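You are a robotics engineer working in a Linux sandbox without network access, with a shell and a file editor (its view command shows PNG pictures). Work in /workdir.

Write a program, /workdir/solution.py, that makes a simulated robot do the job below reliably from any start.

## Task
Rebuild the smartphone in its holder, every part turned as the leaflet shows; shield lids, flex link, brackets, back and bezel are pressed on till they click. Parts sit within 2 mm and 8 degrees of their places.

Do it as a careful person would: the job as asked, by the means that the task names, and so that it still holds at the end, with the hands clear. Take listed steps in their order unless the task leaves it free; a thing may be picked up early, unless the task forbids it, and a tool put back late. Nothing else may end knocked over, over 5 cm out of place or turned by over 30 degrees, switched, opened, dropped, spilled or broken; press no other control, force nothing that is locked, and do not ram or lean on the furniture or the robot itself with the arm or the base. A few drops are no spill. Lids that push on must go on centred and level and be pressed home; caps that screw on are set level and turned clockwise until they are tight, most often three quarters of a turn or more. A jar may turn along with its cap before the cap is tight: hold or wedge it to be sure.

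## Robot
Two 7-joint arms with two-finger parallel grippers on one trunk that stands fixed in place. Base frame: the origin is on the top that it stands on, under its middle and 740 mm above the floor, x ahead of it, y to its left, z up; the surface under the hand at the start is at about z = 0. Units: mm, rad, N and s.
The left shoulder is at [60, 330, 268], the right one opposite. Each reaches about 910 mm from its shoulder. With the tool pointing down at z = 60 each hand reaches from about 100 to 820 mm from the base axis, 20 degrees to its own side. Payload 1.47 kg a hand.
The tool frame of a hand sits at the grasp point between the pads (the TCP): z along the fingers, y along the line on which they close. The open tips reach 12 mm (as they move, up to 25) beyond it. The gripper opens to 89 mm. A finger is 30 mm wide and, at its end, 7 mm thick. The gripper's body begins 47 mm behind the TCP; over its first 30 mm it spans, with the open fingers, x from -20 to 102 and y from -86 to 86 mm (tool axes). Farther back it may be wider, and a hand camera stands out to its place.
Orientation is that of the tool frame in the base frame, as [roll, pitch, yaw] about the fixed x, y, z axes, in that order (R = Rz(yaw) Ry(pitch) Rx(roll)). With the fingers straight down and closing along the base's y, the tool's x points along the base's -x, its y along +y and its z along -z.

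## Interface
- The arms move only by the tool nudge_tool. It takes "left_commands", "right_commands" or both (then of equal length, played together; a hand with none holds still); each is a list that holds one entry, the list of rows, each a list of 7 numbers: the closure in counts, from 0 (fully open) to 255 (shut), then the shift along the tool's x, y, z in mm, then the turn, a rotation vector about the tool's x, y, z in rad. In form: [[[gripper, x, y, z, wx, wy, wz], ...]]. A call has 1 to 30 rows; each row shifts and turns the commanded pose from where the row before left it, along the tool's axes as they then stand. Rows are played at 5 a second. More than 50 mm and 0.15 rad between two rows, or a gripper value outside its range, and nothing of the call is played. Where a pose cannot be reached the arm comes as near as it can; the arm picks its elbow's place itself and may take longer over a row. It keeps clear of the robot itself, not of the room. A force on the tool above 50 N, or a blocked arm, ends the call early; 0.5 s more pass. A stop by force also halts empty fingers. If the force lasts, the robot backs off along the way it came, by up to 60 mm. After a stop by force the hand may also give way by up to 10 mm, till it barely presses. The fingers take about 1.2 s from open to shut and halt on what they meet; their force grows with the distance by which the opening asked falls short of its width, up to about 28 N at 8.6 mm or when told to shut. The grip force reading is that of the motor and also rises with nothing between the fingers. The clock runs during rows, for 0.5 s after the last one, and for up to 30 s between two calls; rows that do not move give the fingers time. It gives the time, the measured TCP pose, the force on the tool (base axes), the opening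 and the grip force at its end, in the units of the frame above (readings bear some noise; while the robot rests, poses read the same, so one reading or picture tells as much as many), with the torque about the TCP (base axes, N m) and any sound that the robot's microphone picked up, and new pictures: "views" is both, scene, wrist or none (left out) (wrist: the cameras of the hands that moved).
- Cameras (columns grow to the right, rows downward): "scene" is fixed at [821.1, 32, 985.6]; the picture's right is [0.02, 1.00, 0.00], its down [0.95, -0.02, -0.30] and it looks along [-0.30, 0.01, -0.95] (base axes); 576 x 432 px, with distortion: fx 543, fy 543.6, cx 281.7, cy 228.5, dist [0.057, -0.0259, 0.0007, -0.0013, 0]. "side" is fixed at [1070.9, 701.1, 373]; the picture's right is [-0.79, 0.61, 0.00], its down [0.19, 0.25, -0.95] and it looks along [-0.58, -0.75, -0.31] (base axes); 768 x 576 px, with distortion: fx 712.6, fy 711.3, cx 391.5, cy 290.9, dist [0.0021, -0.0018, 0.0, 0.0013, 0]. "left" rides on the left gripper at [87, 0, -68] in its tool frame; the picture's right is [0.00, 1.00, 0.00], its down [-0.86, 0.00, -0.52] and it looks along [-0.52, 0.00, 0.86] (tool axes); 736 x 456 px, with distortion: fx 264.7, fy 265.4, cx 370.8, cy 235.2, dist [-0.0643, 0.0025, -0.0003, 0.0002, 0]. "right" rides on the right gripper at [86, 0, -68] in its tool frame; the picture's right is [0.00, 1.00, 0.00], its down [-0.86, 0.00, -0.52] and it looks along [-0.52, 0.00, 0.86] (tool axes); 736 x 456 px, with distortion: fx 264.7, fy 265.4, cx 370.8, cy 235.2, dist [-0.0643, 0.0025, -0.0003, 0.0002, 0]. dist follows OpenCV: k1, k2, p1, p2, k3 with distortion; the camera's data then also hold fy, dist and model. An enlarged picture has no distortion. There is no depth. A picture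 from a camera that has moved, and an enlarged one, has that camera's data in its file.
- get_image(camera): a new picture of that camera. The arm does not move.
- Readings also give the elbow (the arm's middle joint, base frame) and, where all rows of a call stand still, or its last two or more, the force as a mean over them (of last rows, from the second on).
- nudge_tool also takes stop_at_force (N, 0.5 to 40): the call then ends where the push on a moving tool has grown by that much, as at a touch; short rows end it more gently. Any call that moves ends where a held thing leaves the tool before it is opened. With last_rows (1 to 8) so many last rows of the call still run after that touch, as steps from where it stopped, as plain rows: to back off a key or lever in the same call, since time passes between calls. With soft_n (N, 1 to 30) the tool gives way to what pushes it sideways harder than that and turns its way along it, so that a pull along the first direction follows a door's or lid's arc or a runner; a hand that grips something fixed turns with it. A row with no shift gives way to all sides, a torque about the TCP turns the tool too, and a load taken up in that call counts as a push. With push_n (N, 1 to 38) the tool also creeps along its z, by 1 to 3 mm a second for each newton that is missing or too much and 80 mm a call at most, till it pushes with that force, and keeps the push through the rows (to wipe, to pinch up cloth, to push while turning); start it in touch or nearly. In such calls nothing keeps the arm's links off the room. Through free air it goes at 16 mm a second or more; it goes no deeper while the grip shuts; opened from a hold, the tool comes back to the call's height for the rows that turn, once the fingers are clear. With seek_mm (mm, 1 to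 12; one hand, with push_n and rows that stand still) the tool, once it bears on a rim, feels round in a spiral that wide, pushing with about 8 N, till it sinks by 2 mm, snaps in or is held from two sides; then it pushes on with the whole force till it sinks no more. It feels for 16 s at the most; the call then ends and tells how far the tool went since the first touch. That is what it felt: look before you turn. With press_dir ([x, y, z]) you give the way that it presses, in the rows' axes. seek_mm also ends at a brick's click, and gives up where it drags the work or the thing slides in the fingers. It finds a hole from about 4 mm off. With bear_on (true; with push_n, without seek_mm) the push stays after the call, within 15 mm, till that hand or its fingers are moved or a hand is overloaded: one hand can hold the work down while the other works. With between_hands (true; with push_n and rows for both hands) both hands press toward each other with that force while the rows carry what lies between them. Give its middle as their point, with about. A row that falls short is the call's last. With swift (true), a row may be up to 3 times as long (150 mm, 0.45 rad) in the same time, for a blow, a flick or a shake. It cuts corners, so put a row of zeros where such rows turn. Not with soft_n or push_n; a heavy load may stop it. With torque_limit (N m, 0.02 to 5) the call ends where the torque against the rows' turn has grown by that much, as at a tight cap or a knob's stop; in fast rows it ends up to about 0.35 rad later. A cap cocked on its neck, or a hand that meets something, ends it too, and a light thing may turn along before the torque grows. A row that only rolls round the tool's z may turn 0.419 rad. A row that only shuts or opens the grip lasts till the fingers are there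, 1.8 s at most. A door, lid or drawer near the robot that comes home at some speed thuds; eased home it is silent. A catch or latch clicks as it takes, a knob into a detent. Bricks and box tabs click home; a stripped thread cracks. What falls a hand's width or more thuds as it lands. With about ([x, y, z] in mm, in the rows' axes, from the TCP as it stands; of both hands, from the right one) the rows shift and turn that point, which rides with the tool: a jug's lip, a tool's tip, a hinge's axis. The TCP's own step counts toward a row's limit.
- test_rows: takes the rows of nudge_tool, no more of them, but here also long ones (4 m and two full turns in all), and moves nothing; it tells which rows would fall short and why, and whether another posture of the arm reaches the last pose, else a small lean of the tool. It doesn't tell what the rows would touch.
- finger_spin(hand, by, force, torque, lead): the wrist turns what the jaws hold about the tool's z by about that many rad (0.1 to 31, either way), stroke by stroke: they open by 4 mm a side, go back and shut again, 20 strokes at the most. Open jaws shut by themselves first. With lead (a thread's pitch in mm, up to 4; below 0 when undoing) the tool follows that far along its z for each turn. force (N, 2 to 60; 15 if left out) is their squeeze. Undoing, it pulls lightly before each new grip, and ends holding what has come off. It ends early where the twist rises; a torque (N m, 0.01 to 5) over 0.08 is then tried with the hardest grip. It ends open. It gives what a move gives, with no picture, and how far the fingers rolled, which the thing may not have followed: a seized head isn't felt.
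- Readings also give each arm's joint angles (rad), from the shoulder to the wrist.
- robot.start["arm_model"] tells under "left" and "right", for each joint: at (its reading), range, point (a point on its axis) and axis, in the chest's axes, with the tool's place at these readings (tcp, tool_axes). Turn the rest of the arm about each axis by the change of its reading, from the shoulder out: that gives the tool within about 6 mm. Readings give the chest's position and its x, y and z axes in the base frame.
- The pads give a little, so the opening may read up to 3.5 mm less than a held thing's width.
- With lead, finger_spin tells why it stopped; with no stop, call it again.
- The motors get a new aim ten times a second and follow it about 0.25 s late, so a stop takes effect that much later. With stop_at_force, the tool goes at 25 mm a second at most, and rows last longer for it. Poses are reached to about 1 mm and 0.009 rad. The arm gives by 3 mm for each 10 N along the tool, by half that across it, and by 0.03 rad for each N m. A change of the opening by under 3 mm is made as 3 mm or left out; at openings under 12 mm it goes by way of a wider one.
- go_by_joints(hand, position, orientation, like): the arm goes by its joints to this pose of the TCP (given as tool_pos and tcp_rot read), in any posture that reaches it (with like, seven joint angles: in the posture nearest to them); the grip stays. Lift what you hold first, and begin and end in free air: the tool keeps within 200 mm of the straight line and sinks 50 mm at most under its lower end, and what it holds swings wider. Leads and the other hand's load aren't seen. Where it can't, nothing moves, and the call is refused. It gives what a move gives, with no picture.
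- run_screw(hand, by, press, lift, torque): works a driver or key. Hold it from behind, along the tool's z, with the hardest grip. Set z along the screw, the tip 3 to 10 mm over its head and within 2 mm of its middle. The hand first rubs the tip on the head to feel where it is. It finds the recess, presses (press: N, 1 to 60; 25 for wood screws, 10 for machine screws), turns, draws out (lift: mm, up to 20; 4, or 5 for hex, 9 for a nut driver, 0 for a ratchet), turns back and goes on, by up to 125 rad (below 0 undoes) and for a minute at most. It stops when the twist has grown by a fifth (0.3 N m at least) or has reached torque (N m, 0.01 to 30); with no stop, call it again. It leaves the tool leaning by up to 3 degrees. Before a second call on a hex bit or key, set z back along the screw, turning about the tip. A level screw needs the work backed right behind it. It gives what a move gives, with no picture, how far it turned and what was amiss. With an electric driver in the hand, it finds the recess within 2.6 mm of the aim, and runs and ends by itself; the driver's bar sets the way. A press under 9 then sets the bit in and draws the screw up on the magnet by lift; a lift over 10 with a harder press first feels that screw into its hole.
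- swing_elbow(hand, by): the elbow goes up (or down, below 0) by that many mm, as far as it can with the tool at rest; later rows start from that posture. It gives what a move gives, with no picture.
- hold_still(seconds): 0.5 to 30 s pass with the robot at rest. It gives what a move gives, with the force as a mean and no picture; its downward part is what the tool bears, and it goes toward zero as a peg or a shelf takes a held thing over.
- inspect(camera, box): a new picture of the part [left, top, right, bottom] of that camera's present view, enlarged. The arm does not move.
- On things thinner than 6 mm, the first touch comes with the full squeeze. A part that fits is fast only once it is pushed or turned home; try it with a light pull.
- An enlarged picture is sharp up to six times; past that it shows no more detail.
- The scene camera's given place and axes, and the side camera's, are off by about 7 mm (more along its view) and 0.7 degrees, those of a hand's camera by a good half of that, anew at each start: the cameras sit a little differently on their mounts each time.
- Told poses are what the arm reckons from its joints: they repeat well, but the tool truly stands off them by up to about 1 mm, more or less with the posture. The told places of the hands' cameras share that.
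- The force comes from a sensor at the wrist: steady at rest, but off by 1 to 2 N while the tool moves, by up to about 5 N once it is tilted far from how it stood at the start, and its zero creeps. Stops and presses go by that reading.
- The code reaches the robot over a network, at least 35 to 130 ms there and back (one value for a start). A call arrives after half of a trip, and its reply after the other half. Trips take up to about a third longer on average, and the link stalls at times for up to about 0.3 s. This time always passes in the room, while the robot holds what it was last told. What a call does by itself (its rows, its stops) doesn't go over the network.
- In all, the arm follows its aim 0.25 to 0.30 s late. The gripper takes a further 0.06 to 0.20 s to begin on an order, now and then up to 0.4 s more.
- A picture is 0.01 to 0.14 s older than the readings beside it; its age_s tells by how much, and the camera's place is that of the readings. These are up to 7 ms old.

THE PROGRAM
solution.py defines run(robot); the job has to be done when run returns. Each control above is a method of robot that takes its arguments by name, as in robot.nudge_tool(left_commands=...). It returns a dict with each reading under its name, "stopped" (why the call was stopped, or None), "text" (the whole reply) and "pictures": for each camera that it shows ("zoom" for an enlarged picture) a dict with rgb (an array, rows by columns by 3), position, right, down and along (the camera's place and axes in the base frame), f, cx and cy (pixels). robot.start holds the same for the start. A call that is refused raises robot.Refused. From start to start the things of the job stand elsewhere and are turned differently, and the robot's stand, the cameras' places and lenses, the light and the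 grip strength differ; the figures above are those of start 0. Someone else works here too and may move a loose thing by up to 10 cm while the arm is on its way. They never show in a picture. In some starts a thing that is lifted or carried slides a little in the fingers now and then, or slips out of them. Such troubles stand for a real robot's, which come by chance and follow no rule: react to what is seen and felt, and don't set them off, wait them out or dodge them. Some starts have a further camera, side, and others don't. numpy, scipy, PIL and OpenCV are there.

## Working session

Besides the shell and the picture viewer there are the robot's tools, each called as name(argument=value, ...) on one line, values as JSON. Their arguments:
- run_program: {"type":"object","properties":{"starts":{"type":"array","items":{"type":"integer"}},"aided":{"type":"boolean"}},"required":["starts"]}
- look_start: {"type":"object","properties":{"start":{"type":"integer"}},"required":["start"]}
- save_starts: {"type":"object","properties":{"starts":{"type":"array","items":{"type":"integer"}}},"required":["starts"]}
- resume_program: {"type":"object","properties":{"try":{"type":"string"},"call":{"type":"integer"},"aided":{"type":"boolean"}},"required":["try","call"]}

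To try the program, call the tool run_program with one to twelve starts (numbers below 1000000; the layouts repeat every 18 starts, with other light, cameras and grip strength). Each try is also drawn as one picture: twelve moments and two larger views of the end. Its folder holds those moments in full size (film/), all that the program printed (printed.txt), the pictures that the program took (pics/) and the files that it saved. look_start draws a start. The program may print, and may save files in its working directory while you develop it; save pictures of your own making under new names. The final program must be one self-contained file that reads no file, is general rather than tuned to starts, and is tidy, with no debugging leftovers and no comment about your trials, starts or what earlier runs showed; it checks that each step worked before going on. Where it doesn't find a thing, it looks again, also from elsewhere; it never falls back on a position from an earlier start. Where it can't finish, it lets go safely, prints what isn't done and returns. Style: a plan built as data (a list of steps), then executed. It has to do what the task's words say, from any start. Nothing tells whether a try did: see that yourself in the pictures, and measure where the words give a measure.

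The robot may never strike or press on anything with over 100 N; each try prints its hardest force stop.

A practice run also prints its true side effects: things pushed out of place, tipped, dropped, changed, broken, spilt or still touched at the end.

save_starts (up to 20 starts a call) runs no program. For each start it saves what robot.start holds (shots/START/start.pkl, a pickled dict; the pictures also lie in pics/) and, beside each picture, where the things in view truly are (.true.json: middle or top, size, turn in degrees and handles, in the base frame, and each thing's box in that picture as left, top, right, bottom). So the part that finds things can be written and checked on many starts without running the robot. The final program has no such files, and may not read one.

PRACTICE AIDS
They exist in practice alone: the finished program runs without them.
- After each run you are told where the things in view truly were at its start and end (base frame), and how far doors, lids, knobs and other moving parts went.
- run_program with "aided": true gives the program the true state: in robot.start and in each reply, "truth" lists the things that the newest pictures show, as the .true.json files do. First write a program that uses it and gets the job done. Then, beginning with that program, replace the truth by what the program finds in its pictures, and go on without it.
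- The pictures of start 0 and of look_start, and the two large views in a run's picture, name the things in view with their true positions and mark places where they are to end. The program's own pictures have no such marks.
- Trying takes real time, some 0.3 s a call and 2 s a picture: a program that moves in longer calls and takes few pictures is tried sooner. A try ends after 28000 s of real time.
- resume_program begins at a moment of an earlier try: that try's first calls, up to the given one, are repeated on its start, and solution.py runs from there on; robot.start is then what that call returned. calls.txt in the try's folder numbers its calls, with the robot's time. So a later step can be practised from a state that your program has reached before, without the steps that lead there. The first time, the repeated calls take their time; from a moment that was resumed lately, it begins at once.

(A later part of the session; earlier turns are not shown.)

View /workdir/tmp/a.png

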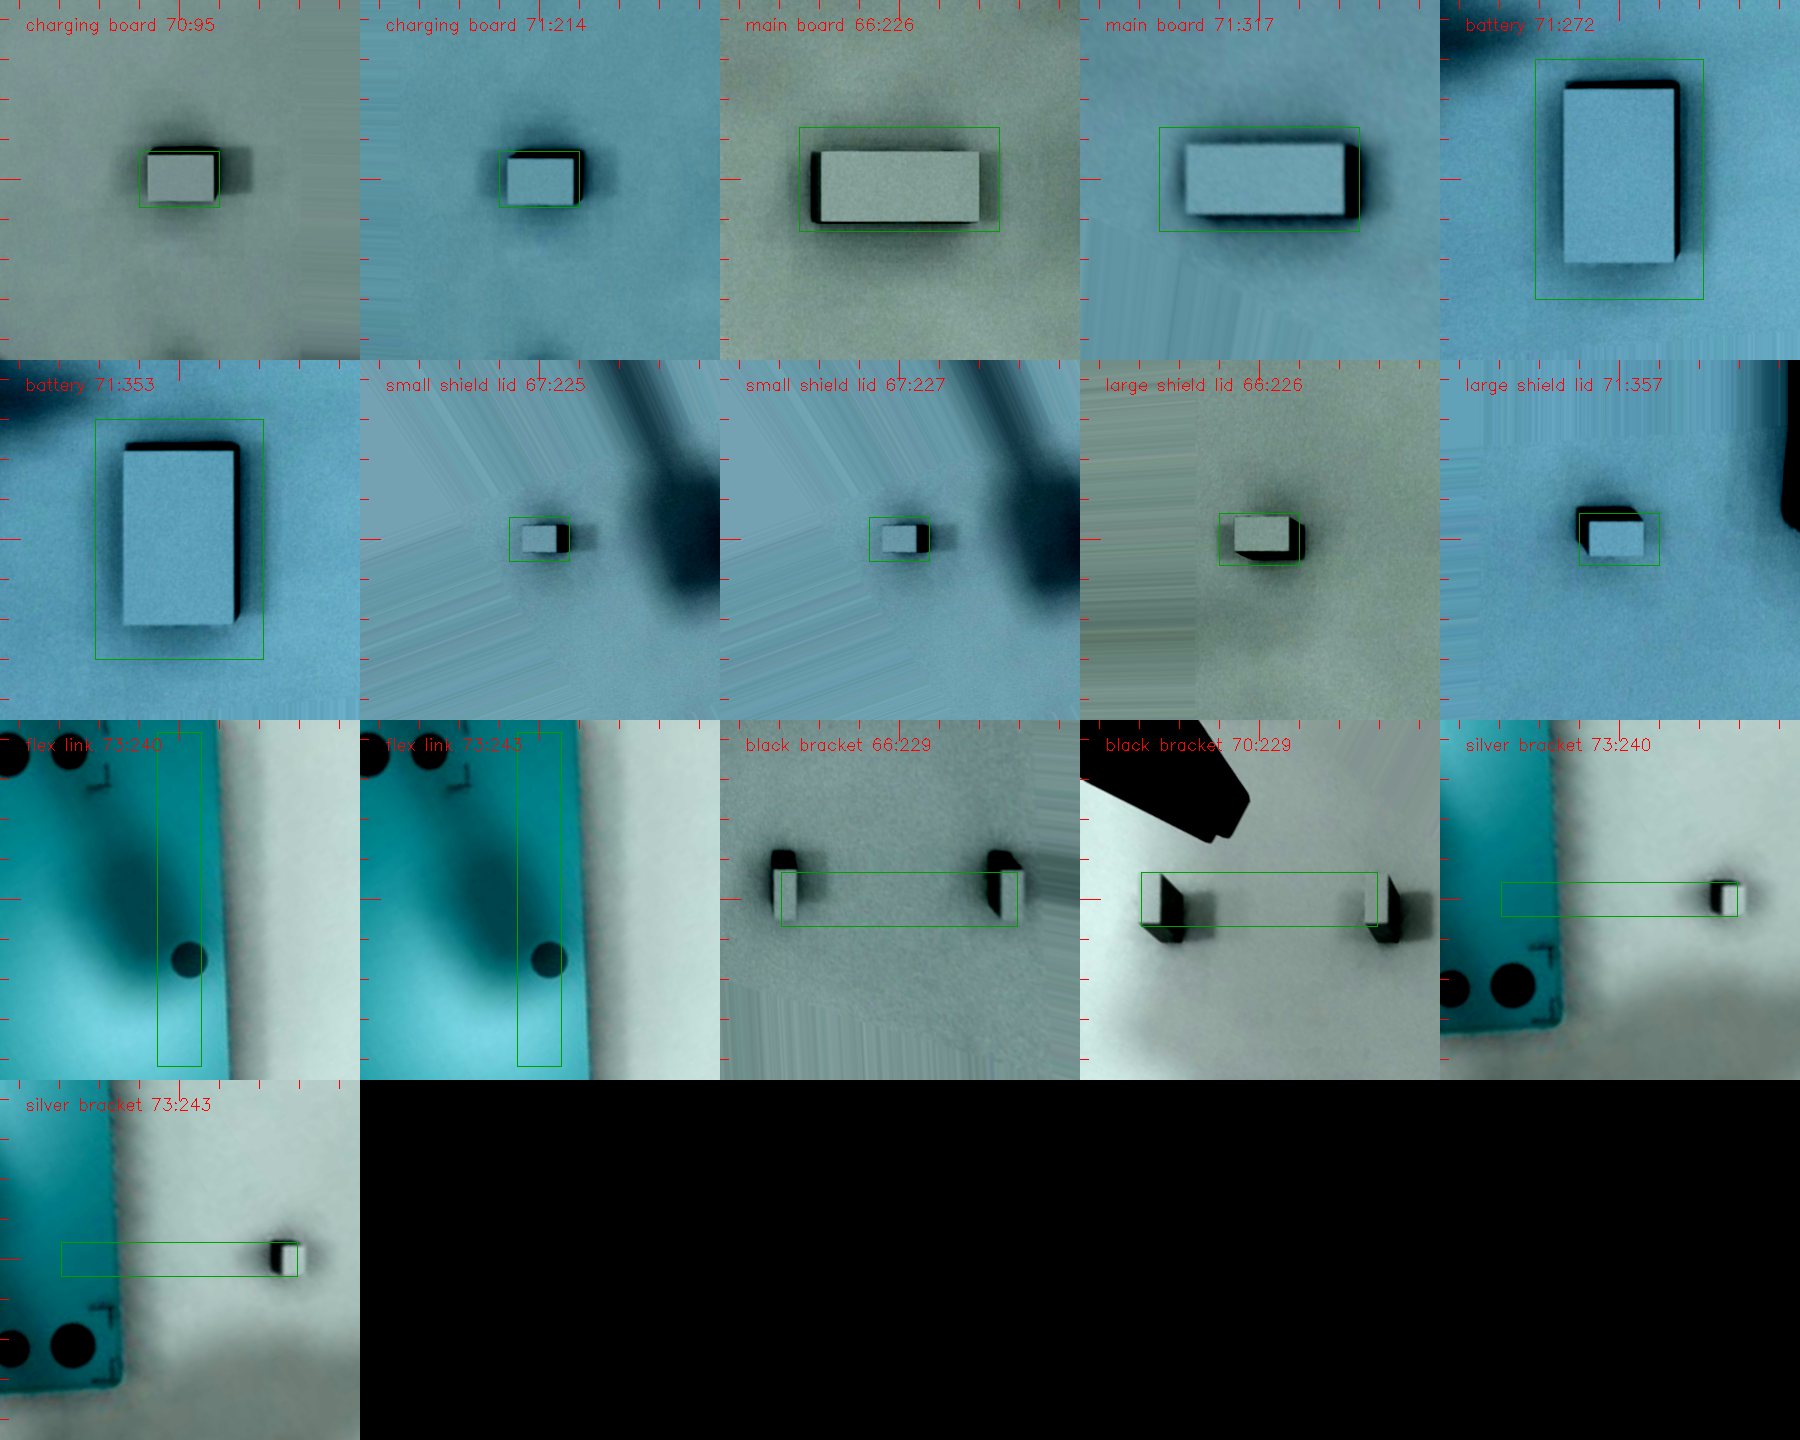

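```bash
cd /workdir && ls && wc -l src/*.py
```

```text
b.sh
build.sh
chk.py
core.py
dev.py
dv.py
e1.py
ed.py
ep.sh
final.sh
fit_cal.py
fit_frame.py
l.sh
lg.sh
lib0.py
lv.py
m_cal.py
m_leaf.py
m_parts.py
m_parts2.py
m_parts3.py
mkres.py
old
pics
rg.sh
runs
shots
solution.py
src
start0
sv.py
t1.py
t2.py
t_seat.py
tmp
x_all.py
x_base.py
x_cal.py
x_cap.py
x_cfg.py
x_drag.py
x_drop.py
x_flip.py
x_grip.py
x_ins.py
x_lean.py
x_lib.py
x_none.py
x_probe.py
x_rel.py
x_resume.py
x_sur.py
   170 src/a_geom.py
   289 src/b_model.py
   170 src/c_parts.py
    64 src/d_0kin.py
   281 src/d_arm.py
   244 src/e_sight.py
   239 src/f_grasp.py
   223 src/g_bench.py
   234 src/h_stock.py
   489 src/i_job.py
    70 src/j_plan.py
  2473 total
```

```bash
cd /workdir && cat src/h_stock.py
```

```text
# ---------------------------------------------------------------- the loose parts

LIKELY, SURE, MARKED = 0.3, 0.5, 0.4
PATCH = 85


class Stock:
    """Finds the loose parts: a survey from high above gives leads, and a close look settles each of them."""

    def __init__(self, bench):
        self.bench = bench
        self.leads, self.spots, self.bare = [], [], []
        self.stands, self.whereabouts, self.fixtures, self.doubted = {}, {}, [], []
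        self.strict, self.elusive, self.wary = True, None, 0

    @property
    def wanted(self):
        return [part for part in PARTS if part not in self.bench.seated]

    def blocks(self, without):
        return [b for part, lead in sort_out(self.leads).items() if part is not without and lead.score > SURE
                for b in part.shape.blocks(lead.pose)]

    def forget(self, part):
        self.leads = [lead for lead in self.leads if lead.part is not part]

    def expect_near(self, part, place):
        """The part has left the place where it lay and is now somewhere round this one."""
        self.forget(part)
        self.whereabouts[part] = place

    def expect(self, part, pose):
        self.expect_near(part, pose.p)
        self.leads.append(Sighting(part, pose, 0.9))

    def clear(self, sighting):
        """Forget what was seen where the sighting is."""
        self.leads = [lead for lead in self.leads if not lead.rivals(sighting)]
        self.spots = [(place, view) for place, view in self.spots if not sighting.covers(place)]

    def take(self, sighting):
        """The part has been picked up; its stand, if it had one, stays behind."""
        part, pose = sighting.part, sighting.pose
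        self.clear(sighting)
        self.doubted, self.elusive = [], None
        self.fixtures = [place for place in self.fixtures if not sighting.covers(place)]
        if abs(pose.p[2] - STAND_HEIGHT - self.bench.mat) < 2 and pose.tilt < 0.07 and not self.bench.on_holder(pose.p):
            self.stands.setdefault(part, pose)
        self.expect(part, pose)

    def astray(self, place):
        """How far a place lies outside the inner part of the mat."""
        hull = cv2.convexHull(np.float32([spot[:2] for spot, _ in self.bare] or [self.bench.frame.p[:2]]))
        return max(0, -cv2.pointPolygonTest(hull, place[:2].tolist(), True))

    def may_be_stand(self, sighting):
        """Whether an empty stand may be what was seen; they are pale, and they stay where they are."""
        place = sighting.middle
        if sighting.pose.tilt < 1 or sighting.marks > MARKED or self.astray(place) > 15:
            return False
        if sighting.part in self.whereabouts:
            return (any(apart(place, fixture) < 8 for fixture in self.fixtures)
                    or any(Sighting(part, pose, 1).covers(place) for part, pose in self.stands.items()))
        return abs(sighting.span[1] - STAND_HEIGHT - self.bench.mat) < 2.5

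    def doubt(self, sighting):
        """What speaks against a sighting: that it has led to nothing, or that it may be a stand."""
        failures = sum(apart(sighting.middle, other) < 6 for other in self.doubted)
        return 0.25 * self.may_be_stand(sighting) + 0.05 * min(3, failures) if self.strict else 0.015 * failures

    def survey(self, y):
        """Note the large parts, the small things and the bare places in the strip of table across y."""
        bench = self.bench
        arm = bench.use(bench.arms[int(y < 0)])
        view = bench.overview(y, STRIP + 30)
        middle, half = np.array([(NEAR + FAR) / 2, y, bench.mat]), np.array([(FAR - NEAR) / 2, STRIP + 5])
        self.leads = [lead for lead in self.leads if abs(lead.middle[1] - y) > STRIP - 10]
        self.spots, self.bare = ([item for item in items if abs(item[0][1] - y) > STRIP] for items in (self.spots, self.bare))
        for part in self.wanted:
            if part.large:
                self.leads += recognise([view], part, middle + (STAND_HEIGHT + part.shape.middle[2]) * Z, half - (20, 0))
        plan = Plan(view, middle + 4 * Z, half + 25, 1.0)
        self.bare += [(place, room) for place, room in plan.bare(12) if abs(place[1] - y) <= STRIP]
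        known = FRAME.blocks(bench.frame) + [part.shape.bounds(lead.pose) for part, lead in sort_out(self.leads).items()
                                             if part.large and lead.score > 0.65]
        places = [place for place in plan.spots(known) if np.all(np.abs(place - middle)[:2] < half)
                  and not (bench.on_holder(place) or bench.behind_leaflet(place))]
        places.sort(key=lambda place: place[1])
        self.fixtures += [] if self.whereabouts else places
        keep('over', view, y=y, spots=np.array(places), bare=self.bare)  # DEV
        while places:
            group = places[:1]
            for place in sorted(places[1:], key=lambda other: apart(other, group[0])):
                if np.all(np.ptp([*group, place], axis=0)[:2] < (135, 70)):
                    group.append(place)
            places = [place for place in places if not any(place is member for member in group)]
            zoom = arm.look(group, 22)
            keep('zoom', zoom, y=y, spots=np.array(group))  # DEV
            self.spots += [(place, zoom) for place in group]
            self.leads += [lead for place in group for part in self.wanted if not part.large
                           for lead in self.guess(part, place, zoom, LEVEL)]
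        self.leads = [lead for lead in self.leads if lead.score > LIKELY]
        log('survey', y, len(self.spots), [(l.part.name[:9], l.middle[:2].round(), round(l.score, 2)) for l in sort_out(self.leads).values() if abs(l.middle[1] - y) < 115])  # DEV

    def guess(self, part, place, view, band):
        """Leads for a part at a spot, on the mat or, if it is of the kind that comes on one, on a stand."""
        height = self.bench.mat + STAND_HEIGHT * (part.clicks or part.turns == 1) + part.shape.middle[2]
        return recognise([view], part, np.array([*place[:2], height]), max(12, part.shape.radius), band)

    def comb(self, part, place, spin=0.0):
        """Search the patch round a place, on the mat and on the holder, for a part that lies any way up."""
        bench = self.bench
        arm = bench.arm_for(place[1])
        arm.set_opening(FULL_WIDTH)
        place = np.array([*place[:2], bench.mat])
        arm.face(place, arm.outward(place) + spin + np.array([0, -0.8, 0.8, -1.6, 1.6]), 230 + part.shape.radius, 0.15)
        view = arm.look([place], PATCH + part.shape.radius)
        heights = (0, 12, FRAME_HEIGHT + 2) if bench.on_holder(place, PATCH) else (0,)
        leads = [lead for height in heights for band in (LEVEL, *ASKEW)
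                 for lead in recognise([view], part, place + (height + part.shape.middle[2]) * Z, PATCH, band, tries=3)
                 if lead.score > LIKELY and not bench.mistaken(lead)
                 and bench.on_holder(lead.middle, 10 if height else -10) == bool(height)]
        self.leads += [replace(lead, score=lead.score - apart(lead.middle, place) / 1000) for lead in leads]
        keep('comb', view, part=part.name, place=place)  # DEV
        log('comb', place, [(l.middle.round(), round(np.degrees(l.pose.tilt)), round(l.score, 2), self.doubt(l)) for l in sorted(leads, key=lambda l: -l.score)[:5]])  # DEV

    def searches(self, part, last):
        """Ever wider searches for a part that was last seen at a place."""
        lines = [line for stations in (STATIONS, OTHER_STATIONS) for line in sorted(stations, key=lambda y: abs(y - last[1]))]
        patches = [(x, y) for x in np.linspace(NEAR + 70, FAR - 70, 3) for y in np.arange(-560, 561, 160)]
        return [*(partial(self.comb, part, last, spin) for spin in (0, 1.5) if part in self.whereabouts),
                partial(self.survey, np.clip(last[1], -550, 550)), partial(self.comb, part, self.bench.frame.p),
                *(partial(self.survey, line) for line in lines[:6]),
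                *(partial(self.comb, part, patch) for patch in sorted(patches, key=partial(apart, last))[:6]),
                *(partial(self.survey, line) for line in lines[6:]),
                *(partial(self.comb, part, patch, 1.5) for patch in sorted(patches, key=partial(apart, last)))]

    def seek(self, part, wary):
        """The part's sighting from near by and the views behind it, or None; wary counts the setbacks in a row."""
        lead = max((lead for lead in self.leads if lead.part is part), key=lambda lead: lead.score, default=None)
        trusted = lead and lead.score > 0.65
        last = lead.middle if trusted else self.whereabouts.get(part, lead.middle if lead else self.bench.frame.p)
        self.wary, self.strict, tried = wary, part is not self.elusive, []
        found = self.follow(part, SURE, 1 if trusted else 3)
        if not (found or trusted or part in self.whereabouts):
            found = self.follow_odd(part, tried)
        searches = self.searches(part, last)
        for strict, search in [(True, search) for search in searches[:8 * self.strict]] + [(False, s) for s in searches]:
            if found:
                break
            self.strict, self.elusive = strict, None if strict else part
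            with suppress(Setback):
                search()
            found = self.follow(part, SURE) or self.follow_odd(part, tried)
        return found

    def follow_odd(self, part, tried):
        """Try the spots that nothing else explains for the part lying askew."""
        known = [lead for lead in sort_out(self.leads).values() if lead.score > 0.65]
        for place, view in self.spots:
            old = part in self.whereabouts and any(apart(place, fixture) < 3 for fixture in self.fixtures)
            if not (old or any(place is other for other in tried) or any(lead.covers(place, -1) for lead in known)):
                tried.append(place)
                self.leads += [lead for band in ASKEW for lead in self.guess(part, place, view, band)]
        return self.follow(part, LIKELY)

    def follow(self, part, least, count=3):
        """Look closely at the part's best leads."""
        def promise(lead):
            rival = max((other.score for other in self.leads if other.part is not part and other.rivals(lead)), default=0)
            return lead.score - self.doubt(lead) - max(0, rival - lead.score) * (1 if self.strict else 0.4)

        for _ in range(count):
            lead = max((lead for lead in self.leads if lead.part is part), key=promise, default=None)
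            if not lead or promise(lead) < least:
                return None
            with suppress(Setback):
                found = self.close_up(lead)
                if found:
                    return found

    def identify(self, views, parts, place, blocks, askew):
        """The best sighting of each part at a place; one lies face up if its marks show, and none lies below the table."""
        floor = self.bench.mat * self.bench.on_holder(place, 40)
        sightings = [sighting for part in parts for band in (LEVEL, *ASKEW * askew)
                     for sighting in recognise(views, part, place, 14, band, blocks, 3, floor)
                     if not self.bench.mistaken(sighting)]
        proven = [s for s in sightings if s.marks > MARKED and s.score > SURE]
        weighed = []
        for s in sightings:
            blank = s.marks <= MARKED and s.pose.tilt < 1
            outdone = any(p.part is s.part and (p.pose.tilt < 1 or p.score > s.score - 0.15) for p in proven)
            sunk = floor - 1.5 - s.span[0]
            odd = s.pose.tilt > 0.03 and (s.pose.tilt < 3.11 or bool(s.part.shape.marks))
            if s in proven or not (blank or outdone):
                weighed.append(replace(s, score=s.score - 0.08 * odd - 0.04 * max(0, sunk)))
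        return sort_out(weighed)

    def close_up(self, lead):
        """Settle what lies at a lead; gives the sighting and the views if it is the lead's part."""
        bench, part, place = self.bench, lead.part, lead.middle
        rivals = {part} | {other.part for other in self.leads if other.rivals(lead) and other.score > 0.4}
        self.leads = [other for other in self.leads if other.part is not part or not other.rivals(lead)]
        arm = bench.arm_for(place[1])
        arm.set_opening(min(FULL_WIDTH, 30 + part.shape.radius))
        blocks = bench.built(bench.frame) if bench.on_holder(place, 30) else []
        yaws = arm.outward(place) + np.roll([0, 0.8, -0.8, 1.6, -1.6, 2.4, -2.4], -(self.wary % 5))
        views, found = [], {}
        for slant in (0, 0.55, 0.55):
            arm.face(place, yaws, 140 + 40 * slant + part.shape.radius, slant, blocks=blocks)
            views.append(arm.look([place], part.shape.radius + 25))
            keep('close', views[-1], part=part.name, P=lead.pose)  # DEV
            if len(views) > 1 + bool(self.wary or not part.shape.marks):
                found = self.identify(views, rivals, place, blocks, len(views) > 2)
                log('  close', part.name, place, [(s.part.name[:9], s.middle, round(np.degrees(s.pose.tilt)), round(s.score, 2), self.doubt(s)) for s in found.values()])  # DEV
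                if part in found and found[part].score > 0.76:
                    break
            now = arm.outward(place) + wrap(heading(arm.aim) - arm.outward(place))
            yaws = now + (np.array([1.2, -1.2, 0.7, -0.7]) if slant else np.array([0, 0.8, -0.8, 1.6, -1.6]))
        found = {s.part: s for s in found.values() if s.score - self.doubt(s) > SURE - 0.07 * (not self.strict)}
        for sighting in found.values():
            self.clear(sighting)
        self.leads += [replace(s, score=s.score + 0.3) for s in found.values()]
        return (found[part], views) if part in found else None

    def bare_places(self, part, near, lane):
        """Places where the part can be set down with a lane of that length round it, the best first."""
        others = self.blocks(part) + FRAME.blocks(self.bench.frame)
        need = part.shape.radius + 28 + lane
        rated = [(max(0, need - min(room, *(b.distance(place) for b in others))) / 4 + apart(place, near) / 150, place)
                 for place, room in self.bare]
        return sorted(rated, key=lambda item: item[0])
```

```bash
cd /workdir && cat src/f_grasp.py
```

```text
# ---------------------------------------------------------------- choosing grasps and strokes

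PICK_GAP, RELEASE_GAP, SQUEEZE = 5.0, 3.0, 2.0
SHOVES, DRAGS = (16, 45, 90), (10, 30, 70)
BACK_PITCH = 0.4
STEP_SCATTER = 0.25


@dataclass
class Grasp:
    """How the hand holds a part: the tool's pose in the part's axes, and where the part is then taken."""
    tool: Pose
    body: Box
    width: float
    cost: float
    gap: float = PICK_GAP
    spare: float = 0.6      # how much higher the fingers may stay
    seat: Pose = None       # None: the part is only set aside
    lift: float = 0.0       # how far above its seat the fingers come to rest on something
    floor: float = 0.0      # how far above its seat they have to stay, lest they upset a neighbour
    tips: bool = False      # the hand tips over as it sets it aside

    def soles(self, tool):
        return tool(finger_soles(self.width, self.gap))

    def sweeps(self, tool, points):
        """Which of the points lie under the open fingers."""
        x, y, _ = np.abs(tool.inv(points)).T
        return (x < 17.5) & (y > self.width / 2 - 1) & (y < (self.width + self.gap) / 2 + 8.5)


def seat_grasps(part, depth, blocks, tippy):
    """The grasps on a part that lies flat, rated by how far the fingers let it go in (frame axes)."""
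    for body, side in itertools.product(part.bodies, part.sides):
        width = (body.h, body.w)[side % 2]
        for offset in np.arange(-10.5, 11, 1.5) if width + PICK_GAP < FULL_WIDTH else ():
            tool = upright(body.x, body.y, body.z1 - depth + tip_length(width), side * np.pi / 2)
            tool = tool @ Pose((offset, 0, 0))
            soles = tool(finger_soles(width, RELEASE_GAP))
            for seat in part.seats():
                lift = max(0.0, -headroom(seat(soles), blocks, 0.3))
                floor = 1.2 - headroom(seat(soles), tippy, 0.3)
                height = max(lift, floor, part.rim - 1.4)
                room = min((b.distance(seat(soles) + height * Z).min() for b in tippy), default=np.inf)
                cost = 0.003 * offset ** 2 + height + max(0, 2 - room)
                yield Grasp(tool, body, width, cost, seat=seat, lift=lift, floor=floor)


def closing_ways(part, pose, bearing):
    """Ways to close the fingers on a part: the direction, the width that they may end at, and a cost if it is unusual.

    A small part may also be taken across its corners, at turns counted from bearing.
    """
    size, level = np.ptp(part.solid, axis=0), np.flatnonzero(np.abs(pose.R[2]) < 0.6)
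    for k, sign in itertools.product(level, SIGNS):
        yield sign * pose.R[:, k], size[k], 0.7 * (1 - k not in part.sides)
    for yaw in () if part.large else bearing + np.arange(24) * np.pi / 12:
        yield turn(yaw * Z) @ Y, size[level].min(), 1.5


def tipping_holds(part, body, x, overturned):
    """Offsets and pitches of the hand that let it tip a part over, which spans x along the fingers' width.

    A small part is taken at the fingers' far corner, so that the tipped hand can set it down. A long one is taken
    with the hand pitched the other way, so that it can be stood up and beyond: by its end, unless it is too heavy.
    """
    if overturned and np.ptp(x) > 120:
        return [(12, BACK_PITCH / 2)]
    if overturned and np.ptp(x) > 29:
        return [(x.max() - max(body.corner, 5.5 - body.z1 + body.z0) - PAD_CORNER, BACK_PITCH)]
    return [] if overturned and part.large else [(10, 0), (11.5, 0)]


def rough_grasps(part, depth, pose, bearing):
    """The grasps that bring a part, however it lies, to a bare place and a step nearer to lying flat."""
    points, up = pose(part.solid), pose.R[:, 2]
    for body, (axis, least, unusual) in itertools.product(part.bodies, closing_ways(part, pose, bearing)):
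        box = body.placed(pose)
        tool = upright(*box.pose.p[:2], 0, np.arctan2(-axis[0], axis[1]))
        (x, y, _), z = tool.inv(points).T, points[:, 2]
        reach = max(14.5, np.ptp(tool.inv(box.corners())[:, 0]) / 2 - 6)
        holds = [(share * reach, 0, False, unusual + 3 * (pose.tilt > 0.87) + share ** 2 + share ** 8)
                 for share in np.linspace(-1, 1, 21)]
        if unusual < 1 and abs(up @ axis) < 0.6 and not -2.6 < np.arctan2(up @ tool.R[:, 0], up[2]) < 0.87:
            endwise = up[2] < -0.5 and least < max(body.w, body.h)
            holds += [(offset, pitch, True, unusual + (0.1 if pitch else 0.5 + endwise))
                      for offset, pitch in tipping_holds(part, body, x, up[2] < -0.5) if tool.inv(pose.p)[0] < 10]
        for offset, pitch, tips, cost in holds:
            ends = np.sort(y[np.abs(x - offset) < 18])[[0, -1]]
            extent, skin = np.ptp(ends), 0.7 + np.ptp(z) * abs(axis[2])
            faces = [z[(np.abs(x - offset) < 14.5) & (np.abs(y - end) < skin)] for end in ends]
            if all(map(len, faces)) and extent + PICK_GAP < FULL_WIDTH - 2:
                top, width = min(map(max, faces)), min(least, extent)
                deep = max(depth, (0.9 if pitch else 0.6) * (top - min(map(min, faces))))
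                corner = Pose((PAD_CORNER, 0, tip_length(width)))
                grip = tool.moved((top - deep + tip_length(width)) * Z) @ Pose((offset, ends.mean(), 0))
                grip = grip @ corner @ Pose(R=turn(-pitch * Y)) @ corner.inv
                cost += 3 * abs(axis[2]) + 2 * max(0, 2.5 - top + z.min())
                yield Grasp(pose.inv @ grip, body, width, cost, extent - width + PICK_GAP,
                            spare=deep - min(part.depth, 3.5) + 0.6, tips=tips)


@dataclass
class Stroke:
    """A move of the shut fingers that pushes a part from the side, or leans on it and drags it along."""
    start: Pose
    way: np.ndarray
    leans: bool = False

    def soles(self):
        return np.vstack([self.start(finger_soles(0)) + t * self.way for t in along(self.way)])


def along(way):
    return np.linspace(0, 1, 2 + int(np.linalg.norm(way) / 10))


class Surroundings:
    """What stands round a loose part: known things, whatever else a view shows, and where the fingers have failed."""

    def __init__(self, sighting, view, stock, failed):
        bench, part, (bottom, _) = stock.bench, sighting.part, sighting.span
        own = part.shape.bounds(sighting.pose)
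        self.part, self.pose, self.bench, self.stock = part, sighting.pose, bench, stock
        self.bearing = bench.frame.yaw * bench.on_holder(sighting.middle, 40)
        self.blocks = bench.built(bench.frame) + stock.blocks(part)
        self.plan = Plan(view, sighting.middle, part.shape.radius + 60, 0.5)
        self.clutter = self.plan.clutter(own) * (not bench.on_holder(sighting.middle))
        self.ground = bottom + (MAT_THICKNESS + 1.5) * self.plan.mat(own) * (bottom < bench.mat - 2)
        self.slides = abs(bottom - bench.mat) > 2
        self.suspects = [(points, self.plan.sample(self.clutter, points) + 0.02) for points in failed]

    def step_up(self, points):
        """How far the points would have to rise to clear the mat, where the part lies on the table beside it."""
        ground = self.plan.sample(self.ground, points)
        return np.max((ground - points[:, 2])[ground > self.ground.min()], initial=0)

    def hindrance(self, points, spare=0.0):
        """A cost for bringing the points down to where they are."""
        lowest_points = points[points[:, 2] < points[:, 2].min() + 1]
        return (2 * max(0, -headroom(points, self.blocks, 1.2) - spare) + np.clip(8 * (self.step_up(points) - spare), 0, 12)
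                + min(1.5, 60 * self.plan.sample(self.clutter, lowest_points).mean())
                + max(0, 4 - self.bench.arm.leaflet.distance(points).min()))

    def rate(self, grasp, pose):
        tool = pose @ grasp.tool
        return grasp.cost + self.hindrance(grasp.soles(tool), grasp.spare) + sum(
            min(4, 8 * np.average(grasp.sweeps(tool, points), weights=odds)) for points, odds in self.suspects)

    def outcome(self, way):
        """A cost for moving the part that way and taking it there; it is kept from the table's edge."""
        part, bench, middle = self.part, self.bench, self.pose(self.part.shape.middle)
        points = self.pose(part.solid)
        path = np.vstack([points + t * way + 1.5 * Z for t in along(way)[1:]])
        falls = bench.on_holder(middle) and not bench.on_holder(middle + way, -4)
        pose = self.pose.moved(way + falls * (bench.mat - points[:, 2].min()) * Z)
        brink = (self.stock.astray(middle + way) - self.stock.astray(middle)) * (unit(way)[0] > -0.5)
        return (np.linalg.norm(way) / 60 + 2 * falls + 2 * max(0, brink - 2)
                + min(10, 2 * max(0, -headroom(path, self.blocks, -1.2)) + 8 * self.step_up(middle + way * along(way)[:, None] - Z))
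                + min((self.rate(grasp, pose) for grasp in rough_grasps(part, part.depth, pose, self.bearing)), default=4))

    def shoves(self):
        """Strokes from the side, each after its cost."""
        part, pose = self.part, self.pose
        points, level = pose(part.solid), pose.R[:, np.argmin(np.abs(pose.R[2]))]
        for side, length in itertools.product(range(4), SHOVES if part.large else SHOVES[:2]):
            tool = upright(*pose(part.shape.middle)[:2], tip_length(0), np.arctan2(level[1], level[0]) + side * np.pi / 2)
            way, local = -length * tool.R[:, 1], tool.inv(points)
            outcome, near = self.outcome(way), points[local[:, 1] > local[:, 1].max() - 3, 2].max()
            for share in np.linspace(-1, 1, 9):
                start = tool @ Pose((share * (np.ptp(local[:, 0]) / 2 + 10), local[:, 1].max() + TIP_THICKNESS + 2.5, 0))
                soles = Stroke(start, way).soles()
                lift = max(points[:, 2].min() + 1, 0.7 - headroom(soles, self.blocks, 0.7), self.step_up(soles) - 1)
                start = start.moved(lift * Z)
                cost = outcome + self.hindrance(start(finger_soles(0)), 1) + 3 * max(0, 2 + lift - near) + share ** 2
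                yield cost, Stroke(start, way)

    def drags(self):
        """Strokes on the part's top, each after its cost; it slides on the table and the holder, but not on the mat."""
        points = self.pose(self.part.solid)
        top = np.r_[points[points[:, 2] > points[:, 2].max() - 1, :2].mean(0), points[:, 2].max() + tip_length(0)]
        for eighth, length in itertools.product(range(8 * self.slides), DRAGS):
            way = turn((self.bearing + eighth * np.pi / 4) * Z) @ (length * X)
            outcome = self.outcome(way)
            for side, x, y in itertools.product(range(4), (0, -7, 7, -13, 13), (0, -4, 4)):
                stroke = Stroke(upright(*top, self.bearing + side * np.pi / 2) @ Pose((x, y, 0)), way, leans=True)
                yield outcome + self.hindrance(stroke.soles()) + 0.004 * x ** 2 + 0.04 * y ** 2, stroke

    def strokes(self):
        """Strokes that bring the part to where it is easier to take, each after its cost."""
        for cost, stroke in (*self.shoves(), *self.drags()):
            yield cost + sum(4 * np.average(np.abs(stroke.start.inv(soles)[:, :2] / (16, 7)).max(1) < 1, weights=odds)
                             for soles, odds in self.suspects), stroke


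def presses_on(top, blocks):
    """Poses of the shut fingers on the spot top, each with the room that is left over other things."""
    for side in range(4):
        for offset in (0, -4, 4, -8, 8):
            tool = upright(top[0], top[1], top[2] + tip_length(0), side * np.pi / 2) @ Pose((offset, 0, 0))
            yield tool, min(headroom(tool(finger_soles(0)), blocks, 0.7), 0.8) - 0.02 * abs(offset)


def strokes_on(part, pose, blocks):
    """Sideways strokes of the shut fingers that push a part back over its seat: merit, start and end (frame axes)."""
    seat = min(part.seats(), key=partial(part.misfit, pose))
    for box, side in itertools.product(part.bodies, range(4)):
        tool = seat @ upright(box.x, box.y, tip_length(0), side * np.pi / 2)
        corners = pose([(box.x + i * box.w / 2, box.y + j * box.h / 2, box.z1) for i in SIGNS for j in SIGNS])
        reach, half = tool.inv(corners)[:, 1], (box.h, box.w)[side % 2] / 2
        overhang, edge = reach.max() - half, corners[np.argsort(reach)[2:], 2].mean() - seat.p[2]
        for offset in np.arange(-12, 12.1, 3):
            end = tool @ Pose((offset, half + TIP_THICKNESS, 0))
            start = end @ Pose((0, max(overhang, 0) + 2, 0))
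            soles = np.vstack([each(finger_soles(0)) for each in (start, end)])
            lift = max(edge - 4.5, 0.3 - headroom(soles, blocks, 0.3))
            need = np.clip(overhang, 0, 2) + 0.1 * overhang + edge - box.z1
            merit = need + np.interp(edge - lift, (0.3, 1, 3.5), (-3, 0, 0.8)) - 0.02 * abs(offset)
            yield merit, start.moved(lift * Z), end.moved(lift * Z)


def best_step(tool, held, goal, part):
    """The step that is likely to bring a held part nearest to its goal, as a shift and a turn.

    The arm moves by whole millimetres, and not exactly; a lean by half degrees makes up the fractions.
    """
    corners = part.corners()
    level = np.round(rotvec_of(goal.R @ (tool @ held).R.T) / ANGLE_STEP)
    steps = []
    for lean in itertools.product(range(-3, 4), range(-3, 4), range(-1, 2)):
        rotvec = (level + lean) * ANGLE_STEP
        pose = tool.moved(0, rotvec) @ held
        for shift in np.round(goal.p - pose.p) * np.array([(1, 1, 1), (0, 0, 1)]):
            errors = goal.inv(pose(corners) + shift) - corners
            error = np.hypot(np.abs(errors[:, :2]).max(), STEP_SCATTER * shift[:2].any())
            steps.append((error + 0.15 * np.ptp(errors[:, 2]) + 0.03 * rotvec.any(), shift, rotvec))
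    return min(steps, key=lambda step: step[0])[1:]
```

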